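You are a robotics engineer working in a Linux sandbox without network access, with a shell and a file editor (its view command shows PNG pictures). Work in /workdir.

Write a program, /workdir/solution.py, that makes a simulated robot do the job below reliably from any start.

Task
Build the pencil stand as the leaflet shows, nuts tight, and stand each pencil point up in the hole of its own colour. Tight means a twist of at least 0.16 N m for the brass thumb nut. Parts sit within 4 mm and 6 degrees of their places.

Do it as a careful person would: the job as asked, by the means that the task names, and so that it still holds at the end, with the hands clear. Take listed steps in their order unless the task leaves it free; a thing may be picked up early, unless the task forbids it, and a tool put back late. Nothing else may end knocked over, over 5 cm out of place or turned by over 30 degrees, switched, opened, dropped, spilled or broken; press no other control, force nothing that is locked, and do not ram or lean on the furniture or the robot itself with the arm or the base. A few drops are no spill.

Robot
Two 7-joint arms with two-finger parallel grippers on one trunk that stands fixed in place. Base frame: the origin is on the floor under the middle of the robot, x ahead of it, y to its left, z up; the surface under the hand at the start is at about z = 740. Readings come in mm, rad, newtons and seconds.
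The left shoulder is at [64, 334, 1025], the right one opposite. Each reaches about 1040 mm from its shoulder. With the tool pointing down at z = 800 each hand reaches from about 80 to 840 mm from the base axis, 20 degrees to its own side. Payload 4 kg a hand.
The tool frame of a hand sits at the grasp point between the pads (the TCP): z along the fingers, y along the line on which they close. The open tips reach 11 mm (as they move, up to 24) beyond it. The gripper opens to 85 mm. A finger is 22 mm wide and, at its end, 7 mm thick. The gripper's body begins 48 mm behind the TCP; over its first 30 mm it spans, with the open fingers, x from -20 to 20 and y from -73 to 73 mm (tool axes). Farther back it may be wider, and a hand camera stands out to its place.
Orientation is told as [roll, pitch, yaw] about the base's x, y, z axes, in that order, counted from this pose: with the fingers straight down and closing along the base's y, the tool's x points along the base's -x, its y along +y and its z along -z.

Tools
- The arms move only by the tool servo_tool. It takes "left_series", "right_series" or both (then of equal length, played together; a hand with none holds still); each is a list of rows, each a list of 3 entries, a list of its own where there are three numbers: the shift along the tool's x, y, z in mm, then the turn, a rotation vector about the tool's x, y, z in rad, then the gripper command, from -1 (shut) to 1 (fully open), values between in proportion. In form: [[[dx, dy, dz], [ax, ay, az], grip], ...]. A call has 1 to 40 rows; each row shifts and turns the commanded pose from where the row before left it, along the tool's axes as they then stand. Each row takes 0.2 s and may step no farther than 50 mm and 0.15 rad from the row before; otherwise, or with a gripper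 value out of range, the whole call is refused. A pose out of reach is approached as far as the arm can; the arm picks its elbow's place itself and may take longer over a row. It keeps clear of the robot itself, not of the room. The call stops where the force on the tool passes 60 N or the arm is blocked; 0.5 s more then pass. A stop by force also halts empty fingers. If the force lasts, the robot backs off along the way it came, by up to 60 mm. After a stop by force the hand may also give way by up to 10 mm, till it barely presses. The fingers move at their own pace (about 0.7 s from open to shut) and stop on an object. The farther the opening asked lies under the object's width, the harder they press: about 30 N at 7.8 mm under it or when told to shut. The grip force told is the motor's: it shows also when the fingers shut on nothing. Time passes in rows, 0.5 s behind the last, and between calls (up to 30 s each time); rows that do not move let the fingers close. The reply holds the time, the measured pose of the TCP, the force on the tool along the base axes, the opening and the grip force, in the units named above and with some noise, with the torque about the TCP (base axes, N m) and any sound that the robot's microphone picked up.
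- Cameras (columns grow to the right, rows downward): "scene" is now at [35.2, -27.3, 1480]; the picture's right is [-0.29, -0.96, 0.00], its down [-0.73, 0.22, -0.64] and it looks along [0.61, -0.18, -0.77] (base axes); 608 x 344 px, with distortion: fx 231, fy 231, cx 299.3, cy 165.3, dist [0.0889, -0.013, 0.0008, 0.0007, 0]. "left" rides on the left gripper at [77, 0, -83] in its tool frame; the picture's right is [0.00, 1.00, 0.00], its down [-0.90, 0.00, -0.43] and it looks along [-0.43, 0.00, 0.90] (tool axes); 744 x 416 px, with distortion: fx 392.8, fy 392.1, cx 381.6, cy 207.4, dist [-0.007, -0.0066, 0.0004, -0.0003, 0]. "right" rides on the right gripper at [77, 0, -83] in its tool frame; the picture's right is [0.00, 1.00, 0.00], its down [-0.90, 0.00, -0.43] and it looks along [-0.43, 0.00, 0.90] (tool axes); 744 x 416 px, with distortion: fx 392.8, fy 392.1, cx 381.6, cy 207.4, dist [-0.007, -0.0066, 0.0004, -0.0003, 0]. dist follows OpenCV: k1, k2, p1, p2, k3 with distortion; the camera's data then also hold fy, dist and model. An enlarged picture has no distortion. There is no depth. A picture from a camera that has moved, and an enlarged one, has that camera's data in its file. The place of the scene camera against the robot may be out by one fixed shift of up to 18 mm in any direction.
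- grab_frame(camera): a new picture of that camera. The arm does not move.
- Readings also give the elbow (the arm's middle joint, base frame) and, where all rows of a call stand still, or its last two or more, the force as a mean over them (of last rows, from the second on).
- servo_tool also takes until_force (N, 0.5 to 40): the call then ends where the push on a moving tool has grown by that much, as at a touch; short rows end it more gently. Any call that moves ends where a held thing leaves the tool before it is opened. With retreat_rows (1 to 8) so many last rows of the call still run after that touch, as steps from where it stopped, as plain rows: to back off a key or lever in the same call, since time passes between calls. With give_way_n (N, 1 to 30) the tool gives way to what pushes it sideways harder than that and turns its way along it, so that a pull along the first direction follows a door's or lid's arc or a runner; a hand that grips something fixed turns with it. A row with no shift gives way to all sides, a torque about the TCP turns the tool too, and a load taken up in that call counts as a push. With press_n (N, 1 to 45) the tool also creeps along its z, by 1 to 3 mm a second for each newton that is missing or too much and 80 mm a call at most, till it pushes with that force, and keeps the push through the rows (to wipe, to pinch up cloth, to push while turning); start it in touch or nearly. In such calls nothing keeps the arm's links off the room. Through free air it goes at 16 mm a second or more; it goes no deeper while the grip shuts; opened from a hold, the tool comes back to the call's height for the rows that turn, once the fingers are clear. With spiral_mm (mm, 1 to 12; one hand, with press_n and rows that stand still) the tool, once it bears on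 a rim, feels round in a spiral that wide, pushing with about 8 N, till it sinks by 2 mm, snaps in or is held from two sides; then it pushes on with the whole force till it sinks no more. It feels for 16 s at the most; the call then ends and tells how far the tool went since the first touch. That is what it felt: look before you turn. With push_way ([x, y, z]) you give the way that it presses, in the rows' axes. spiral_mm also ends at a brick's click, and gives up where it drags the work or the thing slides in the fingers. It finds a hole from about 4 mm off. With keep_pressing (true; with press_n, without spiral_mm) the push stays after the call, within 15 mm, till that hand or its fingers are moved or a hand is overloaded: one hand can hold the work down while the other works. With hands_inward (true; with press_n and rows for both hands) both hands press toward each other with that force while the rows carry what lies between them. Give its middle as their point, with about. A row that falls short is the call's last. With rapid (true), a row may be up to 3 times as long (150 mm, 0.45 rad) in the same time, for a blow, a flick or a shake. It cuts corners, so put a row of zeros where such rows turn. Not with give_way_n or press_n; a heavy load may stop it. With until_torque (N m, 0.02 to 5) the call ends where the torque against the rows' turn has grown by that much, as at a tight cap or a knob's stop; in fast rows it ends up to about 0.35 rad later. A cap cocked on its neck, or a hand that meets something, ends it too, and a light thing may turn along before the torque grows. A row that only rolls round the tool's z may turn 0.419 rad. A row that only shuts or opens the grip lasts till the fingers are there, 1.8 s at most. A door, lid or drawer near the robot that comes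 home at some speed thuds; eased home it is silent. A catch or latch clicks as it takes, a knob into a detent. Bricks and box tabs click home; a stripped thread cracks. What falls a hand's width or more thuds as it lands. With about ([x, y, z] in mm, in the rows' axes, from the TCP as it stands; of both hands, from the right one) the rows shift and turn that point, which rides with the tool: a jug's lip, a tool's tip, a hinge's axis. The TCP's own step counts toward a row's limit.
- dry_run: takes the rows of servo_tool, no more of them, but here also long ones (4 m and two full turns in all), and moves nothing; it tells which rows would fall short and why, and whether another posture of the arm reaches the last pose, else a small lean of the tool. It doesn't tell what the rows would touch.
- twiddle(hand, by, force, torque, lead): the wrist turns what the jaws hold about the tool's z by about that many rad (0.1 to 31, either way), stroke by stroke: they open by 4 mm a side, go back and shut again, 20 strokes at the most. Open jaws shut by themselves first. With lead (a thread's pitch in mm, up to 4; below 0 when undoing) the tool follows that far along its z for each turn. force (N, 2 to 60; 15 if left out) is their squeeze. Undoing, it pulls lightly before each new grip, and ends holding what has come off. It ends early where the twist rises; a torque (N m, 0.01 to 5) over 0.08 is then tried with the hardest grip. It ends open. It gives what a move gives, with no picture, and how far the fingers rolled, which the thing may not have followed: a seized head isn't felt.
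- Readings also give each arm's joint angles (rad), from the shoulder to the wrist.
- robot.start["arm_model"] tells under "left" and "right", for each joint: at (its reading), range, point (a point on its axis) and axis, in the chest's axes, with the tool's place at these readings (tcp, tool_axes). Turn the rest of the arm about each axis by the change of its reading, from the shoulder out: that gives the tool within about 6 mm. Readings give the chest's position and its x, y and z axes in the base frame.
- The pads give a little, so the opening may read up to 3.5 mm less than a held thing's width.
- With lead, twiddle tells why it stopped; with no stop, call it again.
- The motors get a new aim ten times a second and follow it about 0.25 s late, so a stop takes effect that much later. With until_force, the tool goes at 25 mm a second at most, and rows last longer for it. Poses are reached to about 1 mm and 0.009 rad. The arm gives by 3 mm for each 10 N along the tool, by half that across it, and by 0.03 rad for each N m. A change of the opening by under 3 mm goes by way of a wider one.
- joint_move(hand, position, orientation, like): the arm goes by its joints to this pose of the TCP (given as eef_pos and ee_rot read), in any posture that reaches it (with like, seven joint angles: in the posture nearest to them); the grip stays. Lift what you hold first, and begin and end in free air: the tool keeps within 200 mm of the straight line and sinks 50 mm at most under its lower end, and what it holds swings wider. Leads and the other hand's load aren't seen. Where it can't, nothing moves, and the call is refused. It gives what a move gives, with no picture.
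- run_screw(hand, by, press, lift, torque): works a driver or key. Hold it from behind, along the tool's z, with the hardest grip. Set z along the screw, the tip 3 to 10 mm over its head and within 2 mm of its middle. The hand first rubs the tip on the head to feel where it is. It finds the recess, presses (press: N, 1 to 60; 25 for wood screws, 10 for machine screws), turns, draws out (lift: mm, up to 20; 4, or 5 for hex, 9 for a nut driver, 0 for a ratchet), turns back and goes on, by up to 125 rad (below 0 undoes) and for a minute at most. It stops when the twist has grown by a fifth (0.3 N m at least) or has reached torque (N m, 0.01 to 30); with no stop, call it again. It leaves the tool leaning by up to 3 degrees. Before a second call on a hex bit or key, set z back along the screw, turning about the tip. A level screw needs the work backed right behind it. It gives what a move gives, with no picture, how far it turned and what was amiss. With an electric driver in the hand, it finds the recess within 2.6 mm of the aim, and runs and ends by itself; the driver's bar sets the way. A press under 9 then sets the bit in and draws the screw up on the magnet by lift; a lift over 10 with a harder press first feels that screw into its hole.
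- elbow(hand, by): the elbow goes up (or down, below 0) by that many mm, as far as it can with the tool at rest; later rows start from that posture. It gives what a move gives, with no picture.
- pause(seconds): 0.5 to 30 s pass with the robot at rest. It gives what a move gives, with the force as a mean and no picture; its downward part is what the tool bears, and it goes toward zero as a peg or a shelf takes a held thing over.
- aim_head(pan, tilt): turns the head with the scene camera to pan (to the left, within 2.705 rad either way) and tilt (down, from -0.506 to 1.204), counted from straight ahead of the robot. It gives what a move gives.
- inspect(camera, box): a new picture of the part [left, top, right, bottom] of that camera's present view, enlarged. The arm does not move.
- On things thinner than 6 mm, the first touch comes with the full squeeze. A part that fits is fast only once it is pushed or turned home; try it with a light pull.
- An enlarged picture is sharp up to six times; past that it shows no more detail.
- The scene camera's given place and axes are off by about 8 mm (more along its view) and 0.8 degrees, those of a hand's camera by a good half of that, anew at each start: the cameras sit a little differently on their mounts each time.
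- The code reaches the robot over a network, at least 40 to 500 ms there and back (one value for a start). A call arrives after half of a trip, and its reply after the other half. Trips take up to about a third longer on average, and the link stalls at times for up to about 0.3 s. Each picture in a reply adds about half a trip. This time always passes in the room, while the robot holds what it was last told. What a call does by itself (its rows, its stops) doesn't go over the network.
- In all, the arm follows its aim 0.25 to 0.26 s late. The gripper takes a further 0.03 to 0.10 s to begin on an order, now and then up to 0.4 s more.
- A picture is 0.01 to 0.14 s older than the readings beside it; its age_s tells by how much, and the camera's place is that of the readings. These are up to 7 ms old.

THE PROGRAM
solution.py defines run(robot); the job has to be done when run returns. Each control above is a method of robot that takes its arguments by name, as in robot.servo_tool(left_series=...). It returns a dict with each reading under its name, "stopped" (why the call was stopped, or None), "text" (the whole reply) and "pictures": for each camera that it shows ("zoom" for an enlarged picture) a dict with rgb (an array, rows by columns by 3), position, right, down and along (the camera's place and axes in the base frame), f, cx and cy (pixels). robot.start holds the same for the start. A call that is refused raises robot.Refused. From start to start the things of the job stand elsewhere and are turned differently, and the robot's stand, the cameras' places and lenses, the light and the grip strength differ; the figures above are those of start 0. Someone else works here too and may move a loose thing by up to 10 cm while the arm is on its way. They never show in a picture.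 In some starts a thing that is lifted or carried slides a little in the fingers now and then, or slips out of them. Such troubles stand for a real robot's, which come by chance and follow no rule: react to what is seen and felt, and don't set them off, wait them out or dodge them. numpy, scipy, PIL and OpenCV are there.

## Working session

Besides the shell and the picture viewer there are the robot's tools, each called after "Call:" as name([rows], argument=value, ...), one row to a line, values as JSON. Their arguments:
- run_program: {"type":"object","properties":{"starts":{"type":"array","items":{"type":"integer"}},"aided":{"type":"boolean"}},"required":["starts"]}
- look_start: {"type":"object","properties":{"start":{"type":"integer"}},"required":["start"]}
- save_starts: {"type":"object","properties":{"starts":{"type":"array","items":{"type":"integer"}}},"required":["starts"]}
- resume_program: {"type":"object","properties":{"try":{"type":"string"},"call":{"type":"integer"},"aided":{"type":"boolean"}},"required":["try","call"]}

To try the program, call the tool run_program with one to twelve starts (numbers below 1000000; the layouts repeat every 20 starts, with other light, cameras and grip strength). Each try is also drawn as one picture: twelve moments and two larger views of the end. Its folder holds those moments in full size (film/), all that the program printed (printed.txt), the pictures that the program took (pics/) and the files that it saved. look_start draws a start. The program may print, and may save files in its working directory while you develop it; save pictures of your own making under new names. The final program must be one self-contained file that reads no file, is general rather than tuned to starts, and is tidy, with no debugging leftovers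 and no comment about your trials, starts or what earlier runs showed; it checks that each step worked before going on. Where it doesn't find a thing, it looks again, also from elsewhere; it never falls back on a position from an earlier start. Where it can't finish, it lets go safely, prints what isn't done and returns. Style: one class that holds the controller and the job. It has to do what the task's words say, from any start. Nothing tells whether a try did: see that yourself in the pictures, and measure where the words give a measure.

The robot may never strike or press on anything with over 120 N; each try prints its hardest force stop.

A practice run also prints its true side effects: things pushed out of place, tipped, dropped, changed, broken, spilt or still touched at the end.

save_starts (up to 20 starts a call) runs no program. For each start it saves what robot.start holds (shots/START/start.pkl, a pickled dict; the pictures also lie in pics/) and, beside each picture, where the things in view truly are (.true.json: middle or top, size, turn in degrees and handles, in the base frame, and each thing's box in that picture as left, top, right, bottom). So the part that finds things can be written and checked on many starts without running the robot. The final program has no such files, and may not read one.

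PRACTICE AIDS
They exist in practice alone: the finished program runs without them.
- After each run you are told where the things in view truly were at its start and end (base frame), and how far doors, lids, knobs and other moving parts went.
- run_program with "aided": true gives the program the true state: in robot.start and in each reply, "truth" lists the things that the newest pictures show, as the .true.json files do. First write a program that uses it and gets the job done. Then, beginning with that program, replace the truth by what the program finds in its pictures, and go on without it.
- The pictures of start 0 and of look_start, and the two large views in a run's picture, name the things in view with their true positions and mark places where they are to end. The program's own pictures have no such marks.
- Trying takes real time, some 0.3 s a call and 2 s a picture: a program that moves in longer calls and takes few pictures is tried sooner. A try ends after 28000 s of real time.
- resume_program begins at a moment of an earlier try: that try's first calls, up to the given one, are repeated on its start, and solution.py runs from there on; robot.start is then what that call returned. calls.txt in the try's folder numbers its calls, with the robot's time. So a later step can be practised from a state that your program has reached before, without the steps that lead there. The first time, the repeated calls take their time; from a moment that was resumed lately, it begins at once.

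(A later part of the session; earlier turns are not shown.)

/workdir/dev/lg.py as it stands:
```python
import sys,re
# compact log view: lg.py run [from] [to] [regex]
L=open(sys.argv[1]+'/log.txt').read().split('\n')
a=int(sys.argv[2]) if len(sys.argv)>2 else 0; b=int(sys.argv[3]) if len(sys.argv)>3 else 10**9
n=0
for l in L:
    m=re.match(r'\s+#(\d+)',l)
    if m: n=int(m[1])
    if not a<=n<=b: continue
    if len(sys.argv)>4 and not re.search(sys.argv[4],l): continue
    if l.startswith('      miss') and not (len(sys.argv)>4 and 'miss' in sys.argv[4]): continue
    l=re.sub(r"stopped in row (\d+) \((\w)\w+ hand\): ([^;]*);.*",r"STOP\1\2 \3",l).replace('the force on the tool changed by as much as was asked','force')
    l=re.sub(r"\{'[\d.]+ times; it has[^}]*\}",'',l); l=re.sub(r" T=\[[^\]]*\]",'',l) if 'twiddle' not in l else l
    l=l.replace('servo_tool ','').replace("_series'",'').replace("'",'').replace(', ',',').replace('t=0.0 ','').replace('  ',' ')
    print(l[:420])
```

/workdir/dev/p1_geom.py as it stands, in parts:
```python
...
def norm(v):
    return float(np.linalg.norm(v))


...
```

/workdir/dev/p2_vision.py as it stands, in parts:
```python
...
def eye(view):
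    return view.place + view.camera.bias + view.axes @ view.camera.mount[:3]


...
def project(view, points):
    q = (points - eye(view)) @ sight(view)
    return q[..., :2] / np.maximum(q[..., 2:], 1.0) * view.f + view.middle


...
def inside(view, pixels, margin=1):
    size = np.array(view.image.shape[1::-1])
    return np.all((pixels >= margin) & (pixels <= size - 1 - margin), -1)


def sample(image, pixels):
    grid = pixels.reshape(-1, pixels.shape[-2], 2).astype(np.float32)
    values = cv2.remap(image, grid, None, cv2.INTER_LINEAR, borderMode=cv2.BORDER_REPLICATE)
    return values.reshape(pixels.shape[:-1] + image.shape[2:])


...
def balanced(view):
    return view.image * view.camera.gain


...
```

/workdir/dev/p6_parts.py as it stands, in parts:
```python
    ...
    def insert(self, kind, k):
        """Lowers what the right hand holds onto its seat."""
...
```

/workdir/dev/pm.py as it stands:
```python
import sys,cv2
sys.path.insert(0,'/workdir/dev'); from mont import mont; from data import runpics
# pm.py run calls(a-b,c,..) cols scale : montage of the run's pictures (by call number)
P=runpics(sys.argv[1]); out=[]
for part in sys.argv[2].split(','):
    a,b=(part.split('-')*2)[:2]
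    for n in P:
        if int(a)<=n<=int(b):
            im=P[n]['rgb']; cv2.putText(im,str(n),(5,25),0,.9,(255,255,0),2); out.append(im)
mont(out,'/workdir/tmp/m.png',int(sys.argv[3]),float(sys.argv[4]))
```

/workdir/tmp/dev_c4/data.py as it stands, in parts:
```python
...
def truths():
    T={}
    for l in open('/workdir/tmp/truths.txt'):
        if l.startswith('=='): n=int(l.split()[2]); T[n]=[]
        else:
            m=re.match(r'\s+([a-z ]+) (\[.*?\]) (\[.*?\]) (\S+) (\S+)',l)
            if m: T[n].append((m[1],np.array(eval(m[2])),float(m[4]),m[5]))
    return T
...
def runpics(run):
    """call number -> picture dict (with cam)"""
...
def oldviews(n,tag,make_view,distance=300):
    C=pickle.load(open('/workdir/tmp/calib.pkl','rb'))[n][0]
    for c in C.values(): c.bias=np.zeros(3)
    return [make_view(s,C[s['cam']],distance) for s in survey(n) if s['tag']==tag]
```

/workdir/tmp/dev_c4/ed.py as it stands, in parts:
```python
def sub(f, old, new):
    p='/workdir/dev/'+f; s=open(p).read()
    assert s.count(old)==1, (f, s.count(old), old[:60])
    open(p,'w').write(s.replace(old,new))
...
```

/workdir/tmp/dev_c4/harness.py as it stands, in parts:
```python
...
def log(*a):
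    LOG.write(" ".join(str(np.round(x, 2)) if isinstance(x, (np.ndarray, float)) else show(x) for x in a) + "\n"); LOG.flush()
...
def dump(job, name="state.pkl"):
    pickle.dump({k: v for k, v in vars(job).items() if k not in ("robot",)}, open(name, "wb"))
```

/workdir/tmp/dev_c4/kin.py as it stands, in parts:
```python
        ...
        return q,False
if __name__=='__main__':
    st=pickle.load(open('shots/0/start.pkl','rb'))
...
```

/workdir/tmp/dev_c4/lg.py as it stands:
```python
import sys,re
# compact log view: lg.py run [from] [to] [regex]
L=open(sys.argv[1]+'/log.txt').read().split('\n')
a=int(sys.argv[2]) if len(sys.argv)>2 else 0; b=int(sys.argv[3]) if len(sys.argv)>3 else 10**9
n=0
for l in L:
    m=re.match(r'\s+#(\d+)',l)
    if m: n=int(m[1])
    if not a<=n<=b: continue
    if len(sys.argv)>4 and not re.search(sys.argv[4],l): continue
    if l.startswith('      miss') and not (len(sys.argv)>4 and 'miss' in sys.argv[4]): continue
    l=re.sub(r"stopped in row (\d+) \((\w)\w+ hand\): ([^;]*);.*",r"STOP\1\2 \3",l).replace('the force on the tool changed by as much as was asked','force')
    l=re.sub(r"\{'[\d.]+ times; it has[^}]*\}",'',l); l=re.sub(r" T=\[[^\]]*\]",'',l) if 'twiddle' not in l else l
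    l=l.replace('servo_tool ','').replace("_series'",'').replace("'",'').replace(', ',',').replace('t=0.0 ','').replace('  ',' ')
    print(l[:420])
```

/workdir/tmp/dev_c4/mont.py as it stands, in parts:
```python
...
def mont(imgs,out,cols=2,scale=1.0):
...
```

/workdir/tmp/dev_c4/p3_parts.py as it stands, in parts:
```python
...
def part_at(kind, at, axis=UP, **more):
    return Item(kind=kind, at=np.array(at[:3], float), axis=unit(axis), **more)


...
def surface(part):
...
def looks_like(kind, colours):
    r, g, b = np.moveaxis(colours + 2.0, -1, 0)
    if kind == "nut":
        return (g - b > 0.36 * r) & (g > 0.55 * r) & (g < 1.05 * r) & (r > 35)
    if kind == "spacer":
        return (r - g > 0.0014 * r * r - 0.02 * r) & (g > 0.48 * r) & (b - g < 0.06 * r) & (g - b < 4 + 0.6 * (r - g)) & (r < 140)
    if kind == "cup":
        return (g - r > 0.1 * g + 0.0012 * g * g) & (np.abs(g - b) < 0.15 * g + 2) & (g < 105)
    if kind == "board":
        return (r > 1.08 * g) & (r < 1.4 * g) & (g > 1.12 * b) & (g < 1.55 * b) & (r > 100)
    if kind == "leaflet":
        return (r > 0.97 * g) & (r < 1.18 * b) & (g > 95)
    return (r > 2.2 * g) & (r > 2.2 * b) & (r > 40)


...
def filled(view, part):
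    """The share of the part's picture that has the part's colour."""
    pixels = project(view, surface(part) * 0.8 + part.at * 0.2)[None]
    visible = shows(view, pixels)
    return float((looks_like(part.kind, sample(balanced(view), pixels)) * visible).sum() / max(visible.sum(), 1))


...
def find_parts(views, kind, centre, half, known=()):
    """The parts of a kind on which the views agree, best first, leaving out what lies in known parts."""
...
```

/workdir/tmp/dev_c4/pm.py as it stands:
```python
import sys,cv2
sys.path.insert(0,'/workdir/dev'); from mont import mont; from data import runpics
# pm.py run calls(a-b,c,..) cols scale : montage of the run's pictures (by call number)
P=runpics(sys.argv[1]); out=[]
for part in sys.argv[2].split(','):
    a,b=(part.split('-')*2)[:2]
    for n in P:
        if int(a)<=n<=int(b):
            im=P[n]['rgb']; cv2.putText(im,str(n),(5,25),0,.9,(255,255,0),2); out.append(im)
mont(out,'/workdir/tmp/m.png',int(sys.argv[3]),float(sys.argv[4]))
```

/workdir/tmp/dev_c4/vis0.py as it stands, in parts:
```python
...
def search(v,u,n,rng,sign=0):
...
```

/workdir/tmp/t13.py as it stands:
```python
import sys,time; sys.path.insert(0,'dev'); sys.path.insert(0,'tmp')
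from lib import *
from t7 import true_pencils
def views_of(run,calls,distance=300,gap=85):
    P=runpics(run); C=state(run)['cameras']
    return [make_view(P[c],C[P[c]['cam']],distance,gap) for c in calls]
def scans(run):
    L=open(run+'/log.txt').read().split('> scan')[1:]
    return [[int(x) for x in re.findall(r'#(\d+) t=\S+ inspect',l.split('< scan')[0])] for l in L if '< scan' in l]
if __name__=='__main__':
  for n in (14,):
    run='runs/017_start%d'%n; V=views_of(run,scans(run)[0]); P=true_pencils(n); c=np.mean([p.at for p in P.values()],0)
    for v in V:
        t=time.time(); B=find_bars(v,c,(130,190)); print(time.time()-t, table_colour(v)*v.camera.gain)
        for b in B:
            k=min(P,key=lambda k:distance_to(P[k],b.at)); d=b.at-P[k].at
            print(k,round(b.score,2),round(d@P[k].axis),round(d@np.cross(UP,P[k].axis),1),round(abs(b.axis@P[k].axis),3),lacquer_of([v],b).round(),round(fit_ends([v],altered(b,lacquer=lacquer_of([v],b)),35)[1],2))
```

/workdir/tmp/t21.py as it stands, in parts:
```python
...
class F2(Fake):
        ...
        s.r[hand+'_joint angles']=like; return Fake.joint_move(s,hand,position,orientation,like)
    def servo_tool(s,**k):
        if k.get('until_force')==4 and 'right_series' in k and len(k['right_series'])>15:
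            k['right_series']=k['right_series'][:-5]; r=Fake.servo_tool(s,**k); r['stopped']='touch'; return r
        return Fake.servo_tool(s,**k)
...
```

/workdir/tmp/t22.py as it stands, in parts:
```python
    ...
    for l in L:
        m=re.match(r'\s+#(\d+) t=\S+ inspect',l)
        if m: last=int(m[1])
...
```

View /workdir/tmp/m.png

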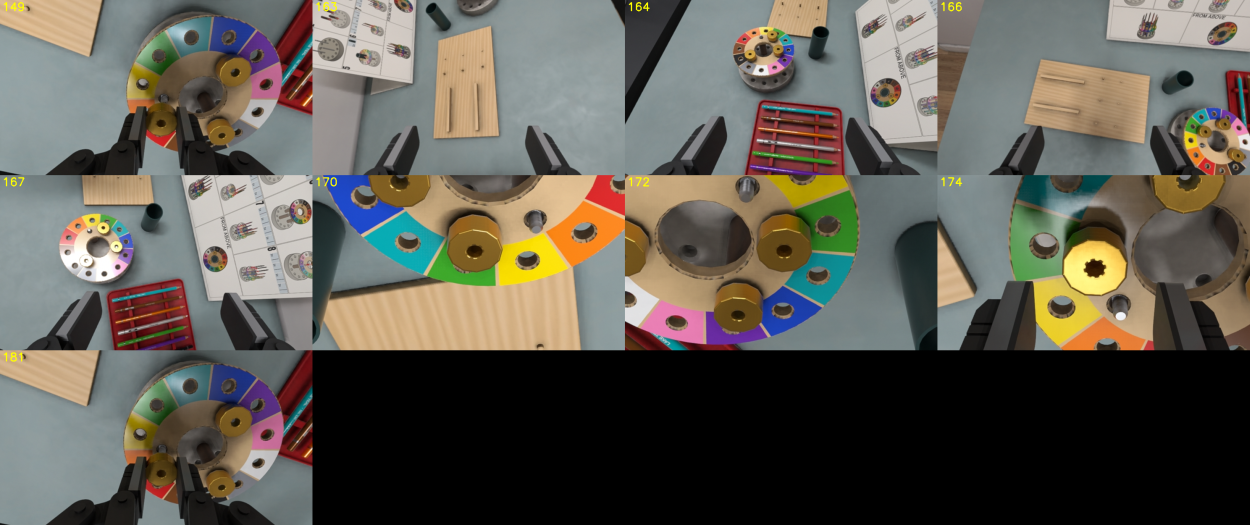

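```bash
cd /workdir; for s in 0 28 35 38; do echo "== $s"; n=$(grep -n "slipped out" runs/018_start$s/log.txt | head -1 | cut -d: -f1); sed -n "$((n-9)),$((n+14))p" runs/018_start$s/log.txt | grep -v "miss\|^[!>]" | sed -e "s/ T=\[[^]]*\]//" -e 's/servo_tool//' | cut -c1-330; sed -n "$n,\$p" runs/018_start$s/log.txt | grep -m3 "EXAMINED\|^RING\|^\[<" | cut -c1-330; done
```

```text
== 0
SEEN <nut [ 494.1 -164.4  749.8] [-0.  0.  1.] 0.58> 0.89 [ 0.24 -0.9  -0.  ]
  #111 t=268.2  {'right_series': 1} right p=[494.0, -164.0, 794.4] F=[-0.5, 0.1, -0.1] w=34.9 ff=0.1 j=[0.6, 0.7, 0.4, 1.8, -0.4, 0.7, 0.2] 
  #112 t=270.0  {'until_force': 6, 'right_series': 5} right p=[492.7, -164.7, 769.9] F=[0.5, 0.5, -0.8] w=34.9 ff=0.0 j=[0.6, 0.8, 0.4, 1.8, -0.5, 0.7, 0.3] 
  #113 t=271.4  {'right_series': 1} right p=[492.7, -164.4, 769.8] F=[0.2, 0.1, 0.6] w=23.8 ff=30.1 j=[0.6, 0.8, 0.4, 1.8, -0.5, 0.7, 0.3] 
  #114 t=272.6  {'right_series': 1} right p=[491.4, -163.2, 794.8] F=[-0.5, -0.2, 0.0] w=3.2 ff=1.8 j=[0.6, 0.7, 0.4, 1.8, -0.4, 0.7, 0.3] 
  #115 t=273.6  {'left_series': 3} left p=[420.3, 520.6, 1082.2] F=[0.1, -0.4, -0.5] w=85.1 ff=0.1 j=[-1.6, 0.7, -1.8, 1.6, 0.7, 1.4, 0.2] {'stopped': 'stopped in row 1 (right hand): the held thing left the tool; the commanded pose is now the measured one', 'stopped in row 1 (right hand)': 'the held thing left the tool; the comm
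  #116 t=275.8  {'left_series': 3} left p=[418.9, 519.0, 1078.9] F=[-0.4, -0.6, 0.3] w=85.1 ff=0.1 j=[-1.6, 0.7, -1.8, 1.6, 0.7, 1.4, 0.2] 
  #117 t=279.9  {'right_series': 15} right p=[417.2, -522.6, 1080.9] F=[0.5, 0.6, 0.2] w=0.0 ff=24.4 j=[0.1, 0.1, 0.9, 1.7, -0.4, 1.3, 1.2] 
[<cup [795.7  98.8 783.1] [-0.017  0.004  1.   ] 0.64>, <nut [ 493.4 -100.6  750.3] [ 0.047 -0.048  0.998] 0.74>, <nut [540.6 -14.1 758.4] [0.068 0.047 0.997] 0.57>, <nut [ 719.9 -128.   750.4] [0.015 0.019 1.   ] 0.46>]
EXAMINED <nut [ 720.3 -127.7  749.7] [-0. -0.  1.] 0> 0.9 740.73 [1.00, 1.00]
EXAMINED <nut [ 493.5 -100.4  750. ] [0. 0. 1.] 0> 0.84 740.96 [1.00, 1.00]
== 28
  #165 t=912.8  {'right_series': 1} right p=[714.0, 60.8, 859.7] F=[-0.1, 0.6, 0.1] w=51.7 ff=0.1 j=[0.7, 1.1, 0.5, 0.7, -0.5, 1.2, 0.2] 
  #166 t=914.8  {'until_force': 6, 'right_series': 5} right p=[719.4, 64.2, 836.2] F=[0.3, 1.0, -0.5] w=51.7 ff=0.0 j=[0.7, 1.1, 0.5, 0.7, -0.5, 1.1, 0.2] 
  #167 t=916.8  {'right_series': 1} right p=[719.4, 64.1, 836.4] F=[0.3, 0.0, -1.2] w=40.2 ff=44.0 j=[0.7, 1.1, 0.5, 0.7, -0.5, 1.1, 0.2] 
  #168 t=918.0  {'right_series': 1} right p=[719.4, 63.6, 861.5] F=[0.7, 0.4, -0.4] w=28.1 ff=0.0 j=[0.7, 1.1, 0.5, 0.6, -0.5, 1.2, 0.1] 
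  #169 t=919.0  {'left_series': 1} left p=[419.6, 521.2, 1081.2] F=[-0.5, -0.3, 0.1] w=85.4 ff=0.0 j=[-1.6, 0.7, -1.8, 1.6, 0.6, 1.4, 0.2] {'stopped': 'stopped in row 1 (right hand): the held thing left the tool; the commanded pose is now the measured one', 'stopped in row 1 (right hand)': 'the held thing left the tool; the comm
  #170 t=920.5  {'left_series': 3} left p=[419.7, 521.1, 1080.0] F=[-0.1, 0.4, -0.2] w=85.4 ff=0.0 j=[-1.6, 0.7, -1.8, 1.6, 0.6, 1.4, 0.2] 
  #171 t=926.2  {'right_series': 19} right p=[419.2, -518.9, 1078.5] F=[0.3, 0.2, 0.2] w=0.1 ff=35.4 j=[0.1, 0.1, 0.8, 1.7, -0.3, 1.3, 1.2] 
[<cup [723.3  66.  783.8] [-0.017  0.009  1.   ] 0.46>]
EXAMINED <cup [723.1  66.5 783.4] [-0. -0.  1.] 0> 0.81 740.87 [0.71, 0.62]
== 35
  #88 t=213.5  {'right_series': 1} right p=[615.7, 128.1, 783.8] F=[-0.9, -0.4, 3.3] w=51.7 ff=33.3 j=[0.8, 1.3, 0.5, 0.4, -0.5, 1.5, 0.1] 
  #89 t=214.6  {'right_series': 1} right p=[615.2, 126.4, 806.9] F=[-1.1, 0.5, -3.5] w=51.7 ff=32.8 j=[0.8, 1.3, 0.5, 0.4, -0.5, 1.5, 0.1] 
HELD <ring [ -1.2 -44.   18.9] [ 0.003 -0.002 -1.   ] 0>
  #90 t=215.7  {'right_series': 12} right p=[615.2, 126.9, 809.1] F=[0.7, -0.3, 0.2] w=0.2 ff=20.2 j=[0.8, 1.3, 0.5, 0.4, -0.5, 1.5, 0.1] {'stopped': 'stopped in row 1 (right hand): the held thing left the tool; the commanded pose is now the measured one', 'stopped in row 1 (right hand)': 'the held thing left the tool; the comma
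  #91 t=217.9  {'left_series': 3} left p=[420.5, 520.2, 1079.7] F=[0.1, -0.2, -0.4] w=85.6 ff=0.1 j=[-1.6, 0.6, -1.7, 1.6, 0.5, 1.3, 0.3] 
  #92 t=223.8  {'right_series': 20} right p=[419.2, -519.1, 1080.1] F=[-0.4, -0.6, -0.5] w=0.2 ff=20.9 j=[0.2, 0.2, 1.0, 1.7, -0.4, 1.3, 1.2] 
  #93 t=227.6  {'left_series': 12, 'right_series': 12} left p=[464.7, 250.3, 1015.4] F=[0.3, -0.2, 0.1] w=85.6 ff=0.2 j=[-1.2, 1.2, -1.9, 1.9, 0.7, 1.0, 1.1] right p=[578.7, -420.7, 1012.1] F=[-0.1, 0.5, -0.4] T=[-0.02, 0.03, 0.0] w=84.8 ff=0.1 j=[-0.5, 0.9, 0.0, 0.9, -0.7, 1.9, 2.2] 
  #94 t=0.0 inspect {'camera': 'left', 'box': [0, 0, 744, 416]} {'0.98 times; it has an f, cx and cy of its own': ''}
  #95 t=0.0 inspect {'camera': 'right', 'box': [0, 0, 744, 416]} {'0.98 times; it has an f, cx and cy of its own': ''}
  #96 t=234.1  {'left_series': 12, 'right_series': 12} left p=[504.2, 47.4, 1050.2] F=[-0.7, 0.1, -0.2] w=85.6 ff=0.2 j=[0.4, 0.3, -0.6, 1.8, 1.0, 1.0, -1.6] right p=[557.6, -311.1, 1053.5] F=[-0.1, -0.6, -0.4] T=[-0.01, 0.03, -0.01] w=84.8 ff=0.1 j=[-0.2, 0.3, 0.2, 1.6, -0.8, 1.2, 2.1] 
[<ring [584.  166.5 764. ] [0. 0. 1.] 0>, <cup [ 653.7 -117.4  776.9] [ 0.217  0.533 -0.818] 0.15>, <nut [703.2 166.7 750.7] [0.098 0.024 0.995] 0.74>, <nut [720.3  -8.7 749.8] [ 0.059 -0.082  0.995] 0.58>, <nut [661.    4.8 758.3] [ 0.124 -0.13   0.984] 0.43>]
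RING [0.91, 0.93] [582.98 165.51 769.03   1.22] 0.7
[<ring [361.   92.5 764. ] [0. 0. 1.] 0>, <cup [ 652.5 -115.4  788.7] [ 0.091  0.1   -0.991] 0.17>, <nut [703.1 166.3 757.4] [-0.197 -0.152  0.968] 0.8>, <nut [720.2  -9.  749.4] [-0.033 -0.047  0.998] 0.7>, <nut [660.9   4.5 758.1] [-0.013 -0.067  0.998] 0.55>]
== 38
  #134 t=477.1  {'right_series': 1} right p=[718.5, -17.6, 771.9] F=[0.0, 0.0, 0.0] w=22.3 ff=43.7 j=[0.5, 1.2, 0.4, 0.6, -0.4, 1.2, 0.1] 
  #135 t=478.2  {'right_series': 1} right p=[719.6, -18.9, 797.4] F=[0.1, -0.1, -0.1] w=20.4 ff=1.5 j=[0.5, 1.2, 0.4, 0.6, -0.4, 1.3, 0.1] 
HELD <nut [-0.3  0.  22.3] [ 0.089  0.    -0.996] 0.52>
  #136 t=479.3  {'right_series': 9} right p=[711.7, -15.6, 795.4] F=[-0.2, 2.1, 0.7] w=0.1 ff=32.4 j=[0.6, 1.2, 0.4, 0.6, -0.4, 1.3, 0.1] {'stopped': 'stopped in row 2 (right hand): the held thing left the tool; the commanded pose is now the measured one', 'stopped in row 2 (right hand)': 'the held thing left the tool; the comma
  #137 t=481.0  {'left_series': 1} left p=[418.3, 521.6, 1079.0] F=[0.1, -0.6, -0.3] w=85.3 ff=0.0 j=[-1.6, 0.8, -1.9, 1.6, 0.8, 1.5, 0.1] 
  #138 t=486.3  {'right_series': 19} right p=[417.8, -521.5, 1081.6] F=[0.1, -1.0, 0.2] w=0.1 ff=32.8 j=[-0.0, 0.1, 0.7, 1.7, -0.3, 1.3, 1.2] 
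  #139 t=490.0  {'left_series': 12, 'right_series': 12} left p=[467.5, 252.7, 1014.7] F=[0.1, 0.3, 0.6] w=85.3 ff=0.1 j=[-1.1, 1.4, -2.1, 1.9, 1.0, 1.2, 0.9] right p=[579.8, -418.7, 1013.3] F=[-0.1, 0.2, 0.4] T=[-0.02, 0.0, -0.03] w=85.2 ff=0.0 j=[-0.5, 0.9, 0.0, 0.9, -0.7, 1.9, 2.2] 
  #140 t=0.0 inspect {'camera': 'left', 'box': [0, 0, 744, 416]} {'0.98 times; it has an f, cx and cy of its own': ''}
  #141 t=0.0 inspect {'camera': 'right', 'box': [0, 0, 744, 416]} {'0.98 times; it has an f, cx and cy of its own': ''}
  #142 t=495.3  {'left_series': 12, 'right_series': 12} left p=[498.8, 45.4, 1055.0] F=[0.7, 1.1, 0.1] w=85.3 ff=0.0 j=[0.2, 0.4, -0.9, 1.8, 1.1, 1.1, -1.6] right p=[556.2, -314.9, 1051.0] F=[-0.2, 0.1, 0.3] T=[0.01, 0.0, -0.01] w=85.2 ff=0.1 j=[-0.2, 0.3, 0.2, 1.7, -0.7, 1.2, 2.1] 
[<cup [611.8  66.8 790.8] [-0.008  0.001  1.   ] 0.27>, <nut [712.4 190.4 749.6] [0.047 0.006 0.999] 0.79>, <nut [719.8 -19.9 749.7] [-0.01   0.025  1.   ] 0.66>]
EXAMINED <nut [720.3 -19.4 750. ] [-0. -0.  1.] 0> 0.95 740.98 [1.00, 1.00]
EXAMINED <nut [389.8  79.1 749.6] [-0.  0.  1.] 0> 0.91 740.64 [0.38, 0.96]
```

```bash
cd /workdir; python3 dev/lg.py runs/018_start38 218 290 'inspect|find_parts \[<cup|find_parts \[\]|^!.exa|EXAM|examine' | cut -c1-200 | head -50; python3 dev/pm.py runs/018_start38 219-245 4 0.42
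```

```text
 #218 inspect {camera: right,box: [0,0,744,416]} 
> examine [<cup [611.8 66.8 790.8] [-0.008 0.001 1.  ] 0.27>] 
 #220 inspect {camera: right,box: [169,46,593,283]} 
 #222 inspect {camera: right,box: [169,45,591,281]} 
< find_parts []
! examine the cup is not where it was
 #226 inspect {camera: left,box: [0,0,744,416]} 
 #227 inspect {camera: right,box: [0,0,744,416]} 
 #229 inspect {camera: left,box: [0,0,744,416]} 
 #230 inspect {camera: right,box: [0,0,744,416]} 
< find_parts [<cup [611.8 67. 791.2] [-0.008 0.001 1.  ] 0.25>]
> examine [<cup [611.8 67. 791.2] [-0.008 0.001 1.  ] 0.25>] 
 #233 inspect {camera: right,box: [165,53,587,289]} 
 #235 inspect {camera: right,box: [162,48,589,287]} 
< find_parts []
! examine the cup is not where it was
 #240 inspect {camera: left,box: [0,0,744,416]} 
 #241 inspect {camera: right,box: [0,0,744,416]} 
 #243 inspect {camera: left,box: [0,0,744,416]} 
 #244 inspect {camera: right,box: [0,0,744,416]} 
< find_parts []
< find_parts []
 #250 inspect {camera: left,box: [0,0,744,416]} 
 #251 inspect {camera: right,box: [0,0,744,416]} 
 #253 inspect {camera: left,box: [0,0,744,416]} 
 #254 inspect {camera: right,box: [0,0,744,416]} 
< find_parts []
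< find_parts []
 #259 inspect {camera: left,box: [0,0,744,416]} 
 #260 inspect {camera: right,box: [0,0,744,416]} 
 #262 inspect {camera: left,box: [0,0,744,416]} 
 #263 inspect {camera: right,box: [0,0,744,416]} 
< find_parts [<cup [611.5 67.1 791.5] [-0.009 0.002 1.  ] 0.25>]
> examine [<cup [611.5 67.1 791.5] [-0.009 0.002 1.  ] 0.25>] 
 #266 inspect {camera: right,box: [174,45,595,280]} 
 #268 inspect {camera: right,box: [166,47,590,285]} 
< find_parts []
! examine the cup is not where it was
 #273 inspect {camera: left,box: [0,0,744,416]} 
 #274 inspect {camera: right,box: [0,0,744,416]} 
 #276 inspect {camera: left,box: [0,0,744,416]} 
 #277 inspect {camera: right,box: [0,0,744,416]} 
< find_parts []
< find_parts []
 #281 inspect {camera: right,box: [126,31,637,316]} 
```

View /workdir/tmp/m.png

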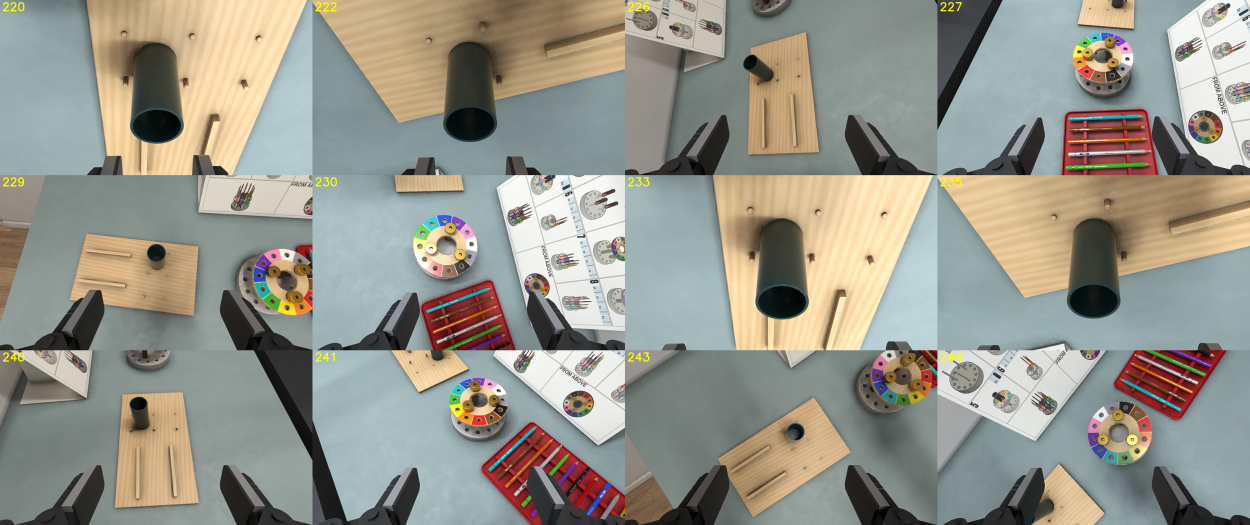

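```bash
cd /workdir; cat dev/lib.py; cat > tmp/t23.py <<'EOF'
import re,sys,glob,pickle,numpy as np
sys.path.insert(0,'dev'); sys.path.insert(0,'tmp')
from lib import *
np.set_printoptions(suppress=True,precision=0,linewidth=200)
def arr(s): return np.array([float(x) for x in s.replace(',',' ').split()])
# collect examine calls: (run, kind, guess at, guess axis, calls, result)
out=[]
for run in sorted(glob.glob('runs/01[5-9]_start*')+glob.glob('runs/02*_start*')):
    try: L=open(run+'/log.txt').read().split('\n')
    except OSError: continue
    cur=None
    for l in L:
        if l.startswith('> examine'):
            a=re.findall(r'\[([^\]\[]*)\]',l); cur=dict(run=run,kind=re.search(r'<(\w+)',l)[1],at=arr(a[0]),axis=arr(a[1]),calls=[],res=None); out.append(cur)
        m=re.match(r'\s+#(\d+) t=\S+ inspect',l)
        if m and cur and len(cur['calls'])<2: cur['calls'].append(int(m[1]))
        if l.startswith('EXAMINED') and cur:
            a=re.findall(r'\[([^\]\[]*)\]',l); cur['res']=(arr(a[0]),arr(a[1]))
pickle.dump(out,open('tmp/exams.pkl','wb'))
if __name__=='__main__':
  from t13 import views_of
  for e in out:
    if e['kind']=='cup' and len(e['calls'])==2:
        try: V=views_of(e['run'],e['calls'],240)
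        except Exception as x: print(e['run'],x); continue
        p=part_at('cup',*(e['res'] or (e['at'],e['axis'])))
        s=''
        for v in V:
            px=project(v,surface(p)*.8+p.at*.2)[None]; c=sample(balanced(v),px)[0]
            r,g,b=(c+2).T
            s+=' | g %s  r/g %s b/g %s fill %.2f'%(np.percentile(g,[10,50,90]),np.percentile(100*r/g,[10,50,90]),np.percentile(100*b/g,[10,50,90]),filled(v,p))
        print(e['run'][5:],p.at,s)
EOF
python3 tmp/t23.py
```

```text
import sys,glob
exec(''.join(open(f).read() for f in sorted(glob.glob('/workdir/dev/p[1-4]*_*.py'))))
from data import *; from mont import mont
np.set_printoptions(suppress=True,linewidth=200)
016_start0 [795. 100. 784.]  | g [10. 39. 51.]  r/g [51. 72. 78.] b/g [ 96.  99. 102.] fill 0.97 | g [17. 43. 51.]  r/g [48. 71. 77.] b/g [ 95.  99. 102.] fill 1.00
016_start12 [ 696. -133.  784.]  | g [ 8. 41. 56.]  r/g [50. 75. 81.] b/g [ 96.  99. 101.] fill 0.93 | g [18. 56. 61.]  r/g [49. 73. 80.] b/g [ 95.  99. 101.] fill 0.93
018_start0 [795. 100. 784.]  | g [10. 39. 51.]  r/g [52. 72. 77.] b/g [ 96.  99. 102.] fill 0.97 | g [15. 39. 46.]  r/g [49. 71. 76.] b/g [ 95.  99. 103.] fill 1.00
018_start23 [ 636. -141.  784.]  | g [ 8. 40. 56.]  r/g [53. 74. 79.] b/g [ 99. 100. 102.] fill 1.00 | g [12. 44. 49.]  r/g [53. 74. 92.] b/g [ 88.  98. 101.] fill 0.77
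018_start24 [732.  22. 761.]  | g [35. 55. 70.]  r/g [66. 70. 77.] b/g [ 98. 100. 102.] fill 0.93 | g [38. 47. 59.]  r/g [71. 75. 83.] b/g [ 96.  99. 100.] fill 0.90
018_start24 [410.  57. 760.]  | g [35. 51. 76.]  r/g [67. 71. 84.] b/g [ 99. 100. 103.] fill 0.86 | g [29. 49. 54.]  r/g [67. 73. 80.] b/g [ 97.  99. 101.] fill 0.95
018_start24 [411.  59. 784.]  | g [25. 42. 52.]  r/g [73. 76. 83.] b/g [ 94.  99. 101.] fill 0.93 | g [24. 38. 47.]  r/g [70. 74. 80.] b/g [ 98. 100. 101.] fill 1.00
018_start27 [ 715. -128.  784.]  | g [14. 45. 62.]  r/g [47. 72. 77.] b/g [ 99. 101. 104.] fill 0.94 | g [12. 42. 47.]  r/g [45. 70. 75.] b/g [ 98. 100. 106.] fill 0.99
018_start28 [723.  67. 784.]  | g [11. 42. 55.]  r/g [52. 76. 97.] b/g [86. 97. 99.] fill 0.69 | g [13. 39. 47.]  r/g [52. 78. 95.] b/g [84. 94. 98.] fill 0.64
018_start28 [723.  66. 783.]  | g [11. 41. 55.]  r/g [53. 76. 97.] b/g [86. 97. 99.] fill 0.71 | g [13. 38. 47.]  r/g [50. 78. 96.] b/g [83. 93. 98.] fill 0.62
018_start38 [612.  67. 791.]  | g [12. 45. 61.]  r/g [ 59.  97. 104.] b/g [81. 85. 98.] fill 0.27 | g [12. 39. 48.]  r/g [ 62.  97. 104.] b/g [81. 85. 99.] fill 0.18
018_start38 [612.  67. 791.]  | g [13. 48. 61.]  r/g [ 54.  96. 103.] b/g [81. 86. 99.] fill 0.28 | g [15. 45. 55.]  r/g [ 67.  96. 104.] b/g [82. 85. 98.] fill 0.18
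018_start38 [612.  67. 792.]  | g [12. 44. 58.]  r/g [ 58.  96. 104.] b/g [81. 85. 98.] fill 0.29 | g [13. 41. 51.]  r/g [ 62.  97. 104.] b/g [81. 84. 99.] fill 0.19
018_start39 [584. -17. 791.]  | g [ 9. 41. 54.]  r/g [ 63.  94. 107.] b/g [78. 85. 99.] fill 0.37 | g [10. 40. 50.]  r/g [ 59.  90. 107.] b/g [ 80.  89. 100.] fill 0.45
```

```bash
cd /workdir; cp -r dev tmp/dev_c5; cat dev/ed.py; python3 - <<'EOF'
import sys; sys.path.insert(0,'dev')
from ed import *
sub('dev/p3_parts.py','''        return (g - r > 0.1 * g + 0.0012 * g * g) & (np.abs(g - b) < 0.15 * g + 2) & (g < 105)''','''        return (2 * g - r - b > 0.02 * g + 0.0018 * g * g) & (np.abs(b - 0.94 * g) < 0.2 * g + 2) & (r < 1.12 * g) & (g < 105)''')
EOF
python3 tmp/t23.py | cut -c1-200 | sed -e 's/| g[^f]*//g'
cat > tmp/t24.py <<'EOF'
import re,sys,glob,pickle,numpy as np
sys.path.insert(0,'dev'); sys.path.insert(0,'tmp')
from lib import *
from t13 import views_of
T=truths()
def overviews(run):
    L=open(run+'/log.txt').read().split('\n'); out=[]; seen=[]
    for l in L:
        m=re.match(r"\s+#(\d+) t=\S+ inspect \{'camera': '(\w+)', 'box': \[0, 0",l)
        if m: seen.append((int(m[1]),m[2]))
        if len(seen)>=4 and [c for _,c in seen[-4:]]==['left','right']*2 and m and seen[-1][0]-seen[-4][0]<6: out.append([n for n,_ in seen[-4:]])
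    return out
if __name__=='__main__':
  kind=sys.argv[1]
  for n in range(20):
    V=oldviews(n,'wide',make_view,450); tr=[t[1] for t in T[n] if kind in t[0]]
    F=find_parts(V,kind,np.array([600,-130,0]),(270,420))
    print(n,[(round(min([norm(f.at-t) for t in tr]+[999])),round(f.score,2),round(f.axis[2],2)) for f in F[:4]])
  for run in sorted(glob.glob('runs/018*')):
    n=int(run.split('start')[1])%20;  tr=[t[1] for t in T[n] if kind in t[0]]
    for calls in overviews(run)[:5]:
        F=find_parts(views_of(run,calls,450),kind,np.array([600,-130,0]),(270,420))
        print(run,calls[0],[(round(min([norm(f.at-t) for t in tr]+[999])),round(f.score,2),round(f.axis[2],2)) for f in F[:4]])
EOF
python3 tmp/t24.py cup 2>&1 | sed 's/np.float64//g'
```

```text
def sub(f, old, new):
    p='/workdir/dev/'+f; s=open(p).read()
    assert s.count(old)==1, (f, s.count(old), old[:60])
    open(p,'w').write(s.replace(old,new))
def between(f, a, b, new):
    p='/workdir/dev/'+f; s=open(p).read()
    assert s.count(a)==1, (f, s.count(a), a)
    i=s.index(a); j=s.index(b,i+1) if b else len(s)
    open(p,'w').write(s[:i]+new+s[j:])
016_start0 [795. 100. 784.]  fill 0.97 fill 1.00
016_start12 [ 696. -133.  784.]  fill 0.93 fill 0.93
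018_start0 [795. 100. 784.]  fill 0.97 fill 1.00
018_start23 [ 636. -141.  784.]  fill 1.00 fill 0.77
018_start24 [732.  22. 761.]  fill 0.93 fill 0.90
018_start24 [410.  57. 760.]  fill 0.86 fill 0.95
018_start24 [411.  59. 784.]  fill 0.93 fill 1.00
018_start27 [ 715. -128.  784.]  fill 0.94 fill 0.99
018_start28 [723.  67. 784.]  fill 0.69 fill 0.64
018_start28 [723.  66. 783.]  fill 0.71 fill 0.62
018_start38 [612.  67. 791.]  fill 0.27 fill 0.18
018_start38 [612.  67. 791.]  fill 0.28 fill 0.18
018_start38 [612.  67. 792.]  fill 0.29 fill 0.19
018_start39 [584. -17. 791.]  fill 0.37 fill 0.45
0 []
1 [(7, (0.31), (1.0))]
2 []
3 [(2, (0.46), (1.0))]
4 [(5, (0.26), (-0.25))]
5 [(4, (0.32), (1.0))]
6 [(6, (0.32), (1.0))]
7 [(4, (0.32), (1.0))]
8 []
9 [(3, (0.37), (1.0))]
10 [(2, (0.36), (1.0))]
11 [(6, (0.33), (1.0))]
12 [(3, (0.34), (1.0))]
13 [(8, (0.36), (1.0))]
14 []
15 [(1, (0.51), (0.44))]
16 [(7, (0.44), (1.0))]
17 [(3, (0.24), (1.0))]
18 [(2, (0.24), (1.0))]
19 [(3, (0.26), (1.0))]
runs/018_start0 3 [(2, (0.59), (1.0))]
runs/018_start0 119 [(1, (0.64), (1.0))]
runs/018_start21 3 [(1, (0.61), (1.0))]
runs/018_start21 87 []
runs/018_start21 145 [(1, (0.6), (1.0))]
runs/018_start21 154 [(1, (0.56), (1.0))]
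runs/018_start21 163 []
runs/018_start23 3 [(1, (0.48), (1.0))]
runs/018_start23 163 [(1, (0.46), (1.0))]
runs/018_start24 3 [(2, (0.74), (-0.0))]
runs/018_start27 3 [(2, (0.44), (1.0))]
runs/018_start27 69 [(2, (0.51), (1.0))]
runs/018_start28 3 [(2, (0.37), (1.0))]
runs/018_start28 173 [(2, (0.47), (1.0))]
runs/018_start33 3 [(1, (0.47), (1.0))]
runs/018_start33 167 [(4, (0.5), (1.0)), (12, (0.43), (1.0))]
runs/018_start33 180 [(2, (0.66), (1.0))]
runs/018_start33 200 [(1, (0.44), (1.0))]
runs/018_start33 222 [(2, (0.59), (1.0))]
runs/018_start34 3 [(6, (0.42), (1.0))]
runs/018_start34 19 [(6, (0.4), (1.0))]
runs/018_start35 3 [(7, (0.21), (-0.99))]
runs/018_start35 94 [(2, (0.16), (-0.82))]
runs/018_start35 124 [(2, (0.23), (0.64))]
runs/018_start35 137 [(9, (0.21), (-0.99))]
runs/018_start35 150 [(3, (0.18), (-0.85))]
runs/018_start37 3 [(1, (0.19), (1.0))]
runs/018_start37 105 [(2, (0.22), (1.0))]
runs/018_start37 118 [(1, (0.22), (1.0))]
runs/018_start37 131 [(1, (0.19), (1.0))]
runs/018_start37 144 [(2, (0.2), (1.0))]
runs/018_start38 3 []
runs/018_start38 140 [(2, (0.27), (1.0))]
runs/018_start38 226 [(2, (0.25), (1.0))]
runs/018_start38 240 []
runs/018_start38 250 []
runs/018_start39 3 [(1, (0.21), (1.0))]Traceback (most recent call last):
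  File "<stdin>", line 3, in <module>
  File "/workdir/dev/ed.py", line 2, in sub
    p='/workdir/dev/'+f; s=open(p).read()
                           ~~~~^^^
FileNotFoundError: [Errno 2] No such file or directory: '/workdir/dev/dev/p3_parts.py'
```

```bash
cd /workdir; python3 - <<'EOF'
import sys; sys.path.insert(0,'dev')
from ed import *
sub('p3_parts.py','''        return (g - r > 0.1 * g + 0.0012 * g * g) & (np.abs(g - b) < 0.15 * g + 2) & (g < 105)''','''        return (2 * g - r - b > 0.02 * g + 0.0018 * g * g) & (np.abs(b - 0.94 * g) < 0.2 * g + 2) & (r < 1.12 * g) & (g < 105)''')
EOF
python3 tmp/t23.py | cut -c1-200 | sed -e 's/| g[^f]*//g' | tail -6
python3 tmp/t24.py cup 2>&1 | sed 's/np.float64//g' | paste - - | cut -c1-220
```

```text
018_start28 [723.  67. 784.]  fill 0.98 fill 1.00
018_start28 [723.  66. 783.]  fill 0.98 fill 1.00
018_start38 [612.  67. 791.]  fill 0.96 fill 0.98
018_start38 [612.  67. 791.]  fill 0.99 fill 0.97
018_start38 [612.  67. 792.]  fill 0.98 fill 0.98
018_start39 [584. -17. 791.]  fill 0.98 fill 0.95
0 []	1 [(8, (0.39), (1.0))]
2 [(3, (0.54), (1.0))]	3 [(2, (0.52), (1.0))]
4 [(4, (0.41), (-0.1))]	5 [(4, (0.32), (1.0))]
6 [(2, (0.39), (1.0))]	7 [(5, (0.36), (1.0))]
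8 []	9 [(3, (0.42), (1.0))]
10 [(2, (0.37), (1.0))]	11 [(7, (0.39), (1.0))]
12 [(3, (0.4), (1.0))]	13 [(8, (0.44), (1.0))]
14 []	15 [(1, (0.51), (0.44))]
16 [(6, (0.45), (1.0))]	17 [(3, (0.32), (1.0))]
18 [(7, (0.2), (1.0))]	19 [(3, (0.44), (1.0))]
runs/018_start0 3 [(2, (0.58), (1.0))]	runs/018_start0 119 [(1, (0.64), (1.0))]
runs/018_start21 3 [(1, (0.74), (1.0))]	runs/018_start21 87 [(2, (0.52), (1.0))]
runs/018_start21 145 [(1, (0.71), (1.0))]	runs/018_start21 154 [(1, (0.72), (1.0))]
runs/018_start21 163 [(3, (0.54), (1.0))]	runs/018_start23 3 [(1, (0.51), (1.0))]
runs/018_start23 163 [(1, (0.54), (1.0))]	runs/018_start24 3 [(2, (0.76), (-0.0))]
runs/018_start27 3 [(2, (0.45), (1.0))]	runs/018_start27 69 [(2, (0.51), (1.0))]
runs/018_start28 3 [(2, (0.57), (1.0))]	runs/018_start28 173 [(2, (0.68), (1.0))]
runs/018_start33 3 [(2, (0.58), (1.0))]	runs/018_start33 167 [(4, (0.59), (1.0))]
runs/018_start33 180 [(2, (0.72), (1.0))]	runs/018_start33 200 [(1, (0.54), (1.0))]
runs/018_start33 222 [(2, (0.72), (1.0))]	runs/018_start34 3 [(6, (0.43), (1.0))]
runs/018_start34 19 [(6, (0.42), (1.0))]	runs/018_start35 3 [(4, (0.32), (-0.74))]
runs/018_start35 94 [(5, (0.26), (-0.73)), (53, (0.04), (0.99))]	runs/018_start35 124 [(2, (0.32), (0.49))]
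runs/018_start35 137 [(4, (0.31), (-0.74))]	runs/018_start35 150 [(6, (0.21), (-0.73)), (52, (0.04), (1.0))]
runs/018_start37 3 [(0, (0.35), (1.0))]	runs/018_start37 105 [(3, (0.36), (1.0)), (55, (0.14), (0.95))]
runs/018_start37 118 [(1, (0.38), (1.0))]	runs/018_start37 131 [(2, (0.36), (1.0))]
runs/018_start37 144 [(3, (0.39), (1.0))]	runs/018_start38 3 [(2, (0.41), (1.0))]
runs/018_start38 140 [(2, (0.55), (1.0))]	runs/018_start38 226 [(2, (0.51), (1.0))]
runs/018_start38 240 [(4, (0.39), (1.0))]	runs/018_start38 250 [(7, (0.45), (0.99))]
runs/018_start39 3 [(10, (0.52), (0.97))]	
```

```bash
cd /workdir; grep -A22 "== start 15" tmp/truths.txt | grep -v pencil | cut -c1-150; python3 - <<'EOF'
import sys; sys.path.insert(0,'dev'); sys.path.insert(0,'tmp')
from lib import *
from t13 import views_of
run='runs/018_start35'; P=runpics(run); out=[]
calls=[c for c in P if c<24]
V=views_of(run,calls)
for c,v in zip(calls,V):
    px=project(v,np.array([653,-117,777.]))
    if inside(v,px,-20):
        s=v.f/norm(eye(v)-[653,-117,777])
        M=np.array([[3/s,0,200-3/s*px[0]],[0,3/s,200-3/s*px[1]]]); im=cv2.warpAffine(P[c]['rgb'],M,(400,400)); cv2.putText(im,str(c),(5,25),0,.9,(255,255,0),2); out.append(im)
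mont(out,'tmp/m.png',5,0.65)
EOF
```

```text
== start 15 [376.3, -2.1, 990.0] [462.0, -388.5, 1015.6] [-0.23, 0.897] [0.0, -0.0, 1024.9]
    stone stand base [670.0, -212.0, 786.0] [143.0, 143.0, 92.0] 87.0 0
    walnut spacer [458.0, -184.0, 765.0] [18.0, 18.0, 50.0] 58.0 0
    walnut spacer [455.0, -109.0, 765.0] [18.0, 18.0, 50.0] 44.0 0
    walnut spacer [451.0, -17.0, 765.0] [18.0, 18.0, 50.0] -45.0 0
    colour wheel ring [588.0, 160.0, 764.0] [139.0, 139.0, 8.0] -15.0 0
    teal brush cup [655.0, -117.0, 776.0] [40.0, 40.0, 85.0] -49.0 65
== start 16 [376.0, -4.8, 1039.2] [438.1, -446.3, 1061.2] [-0.192, 0.902] [-0.0, 0.0, 1024.7]
    stone stand base [626.0, -209.0, 786.0] [143.0, 143.0, 92.0] -85.0 0
    walnut spacer [778.0, -226.0, 765.0] [18.0, 18.0, 50.0] 72.0 0
    walnut spacer [510.0, -76.0, 765.0] [18.0, 18.0, 50.0] -142.0 0
    walnut spacer [766.0, -58.0, 765.0] [18.0, 18.0, 50.0] -51.0 0
    colour wheel ring [638.0, 160.0, 764.0] [139.0, 139.0, 8.0] -15.0 0
```

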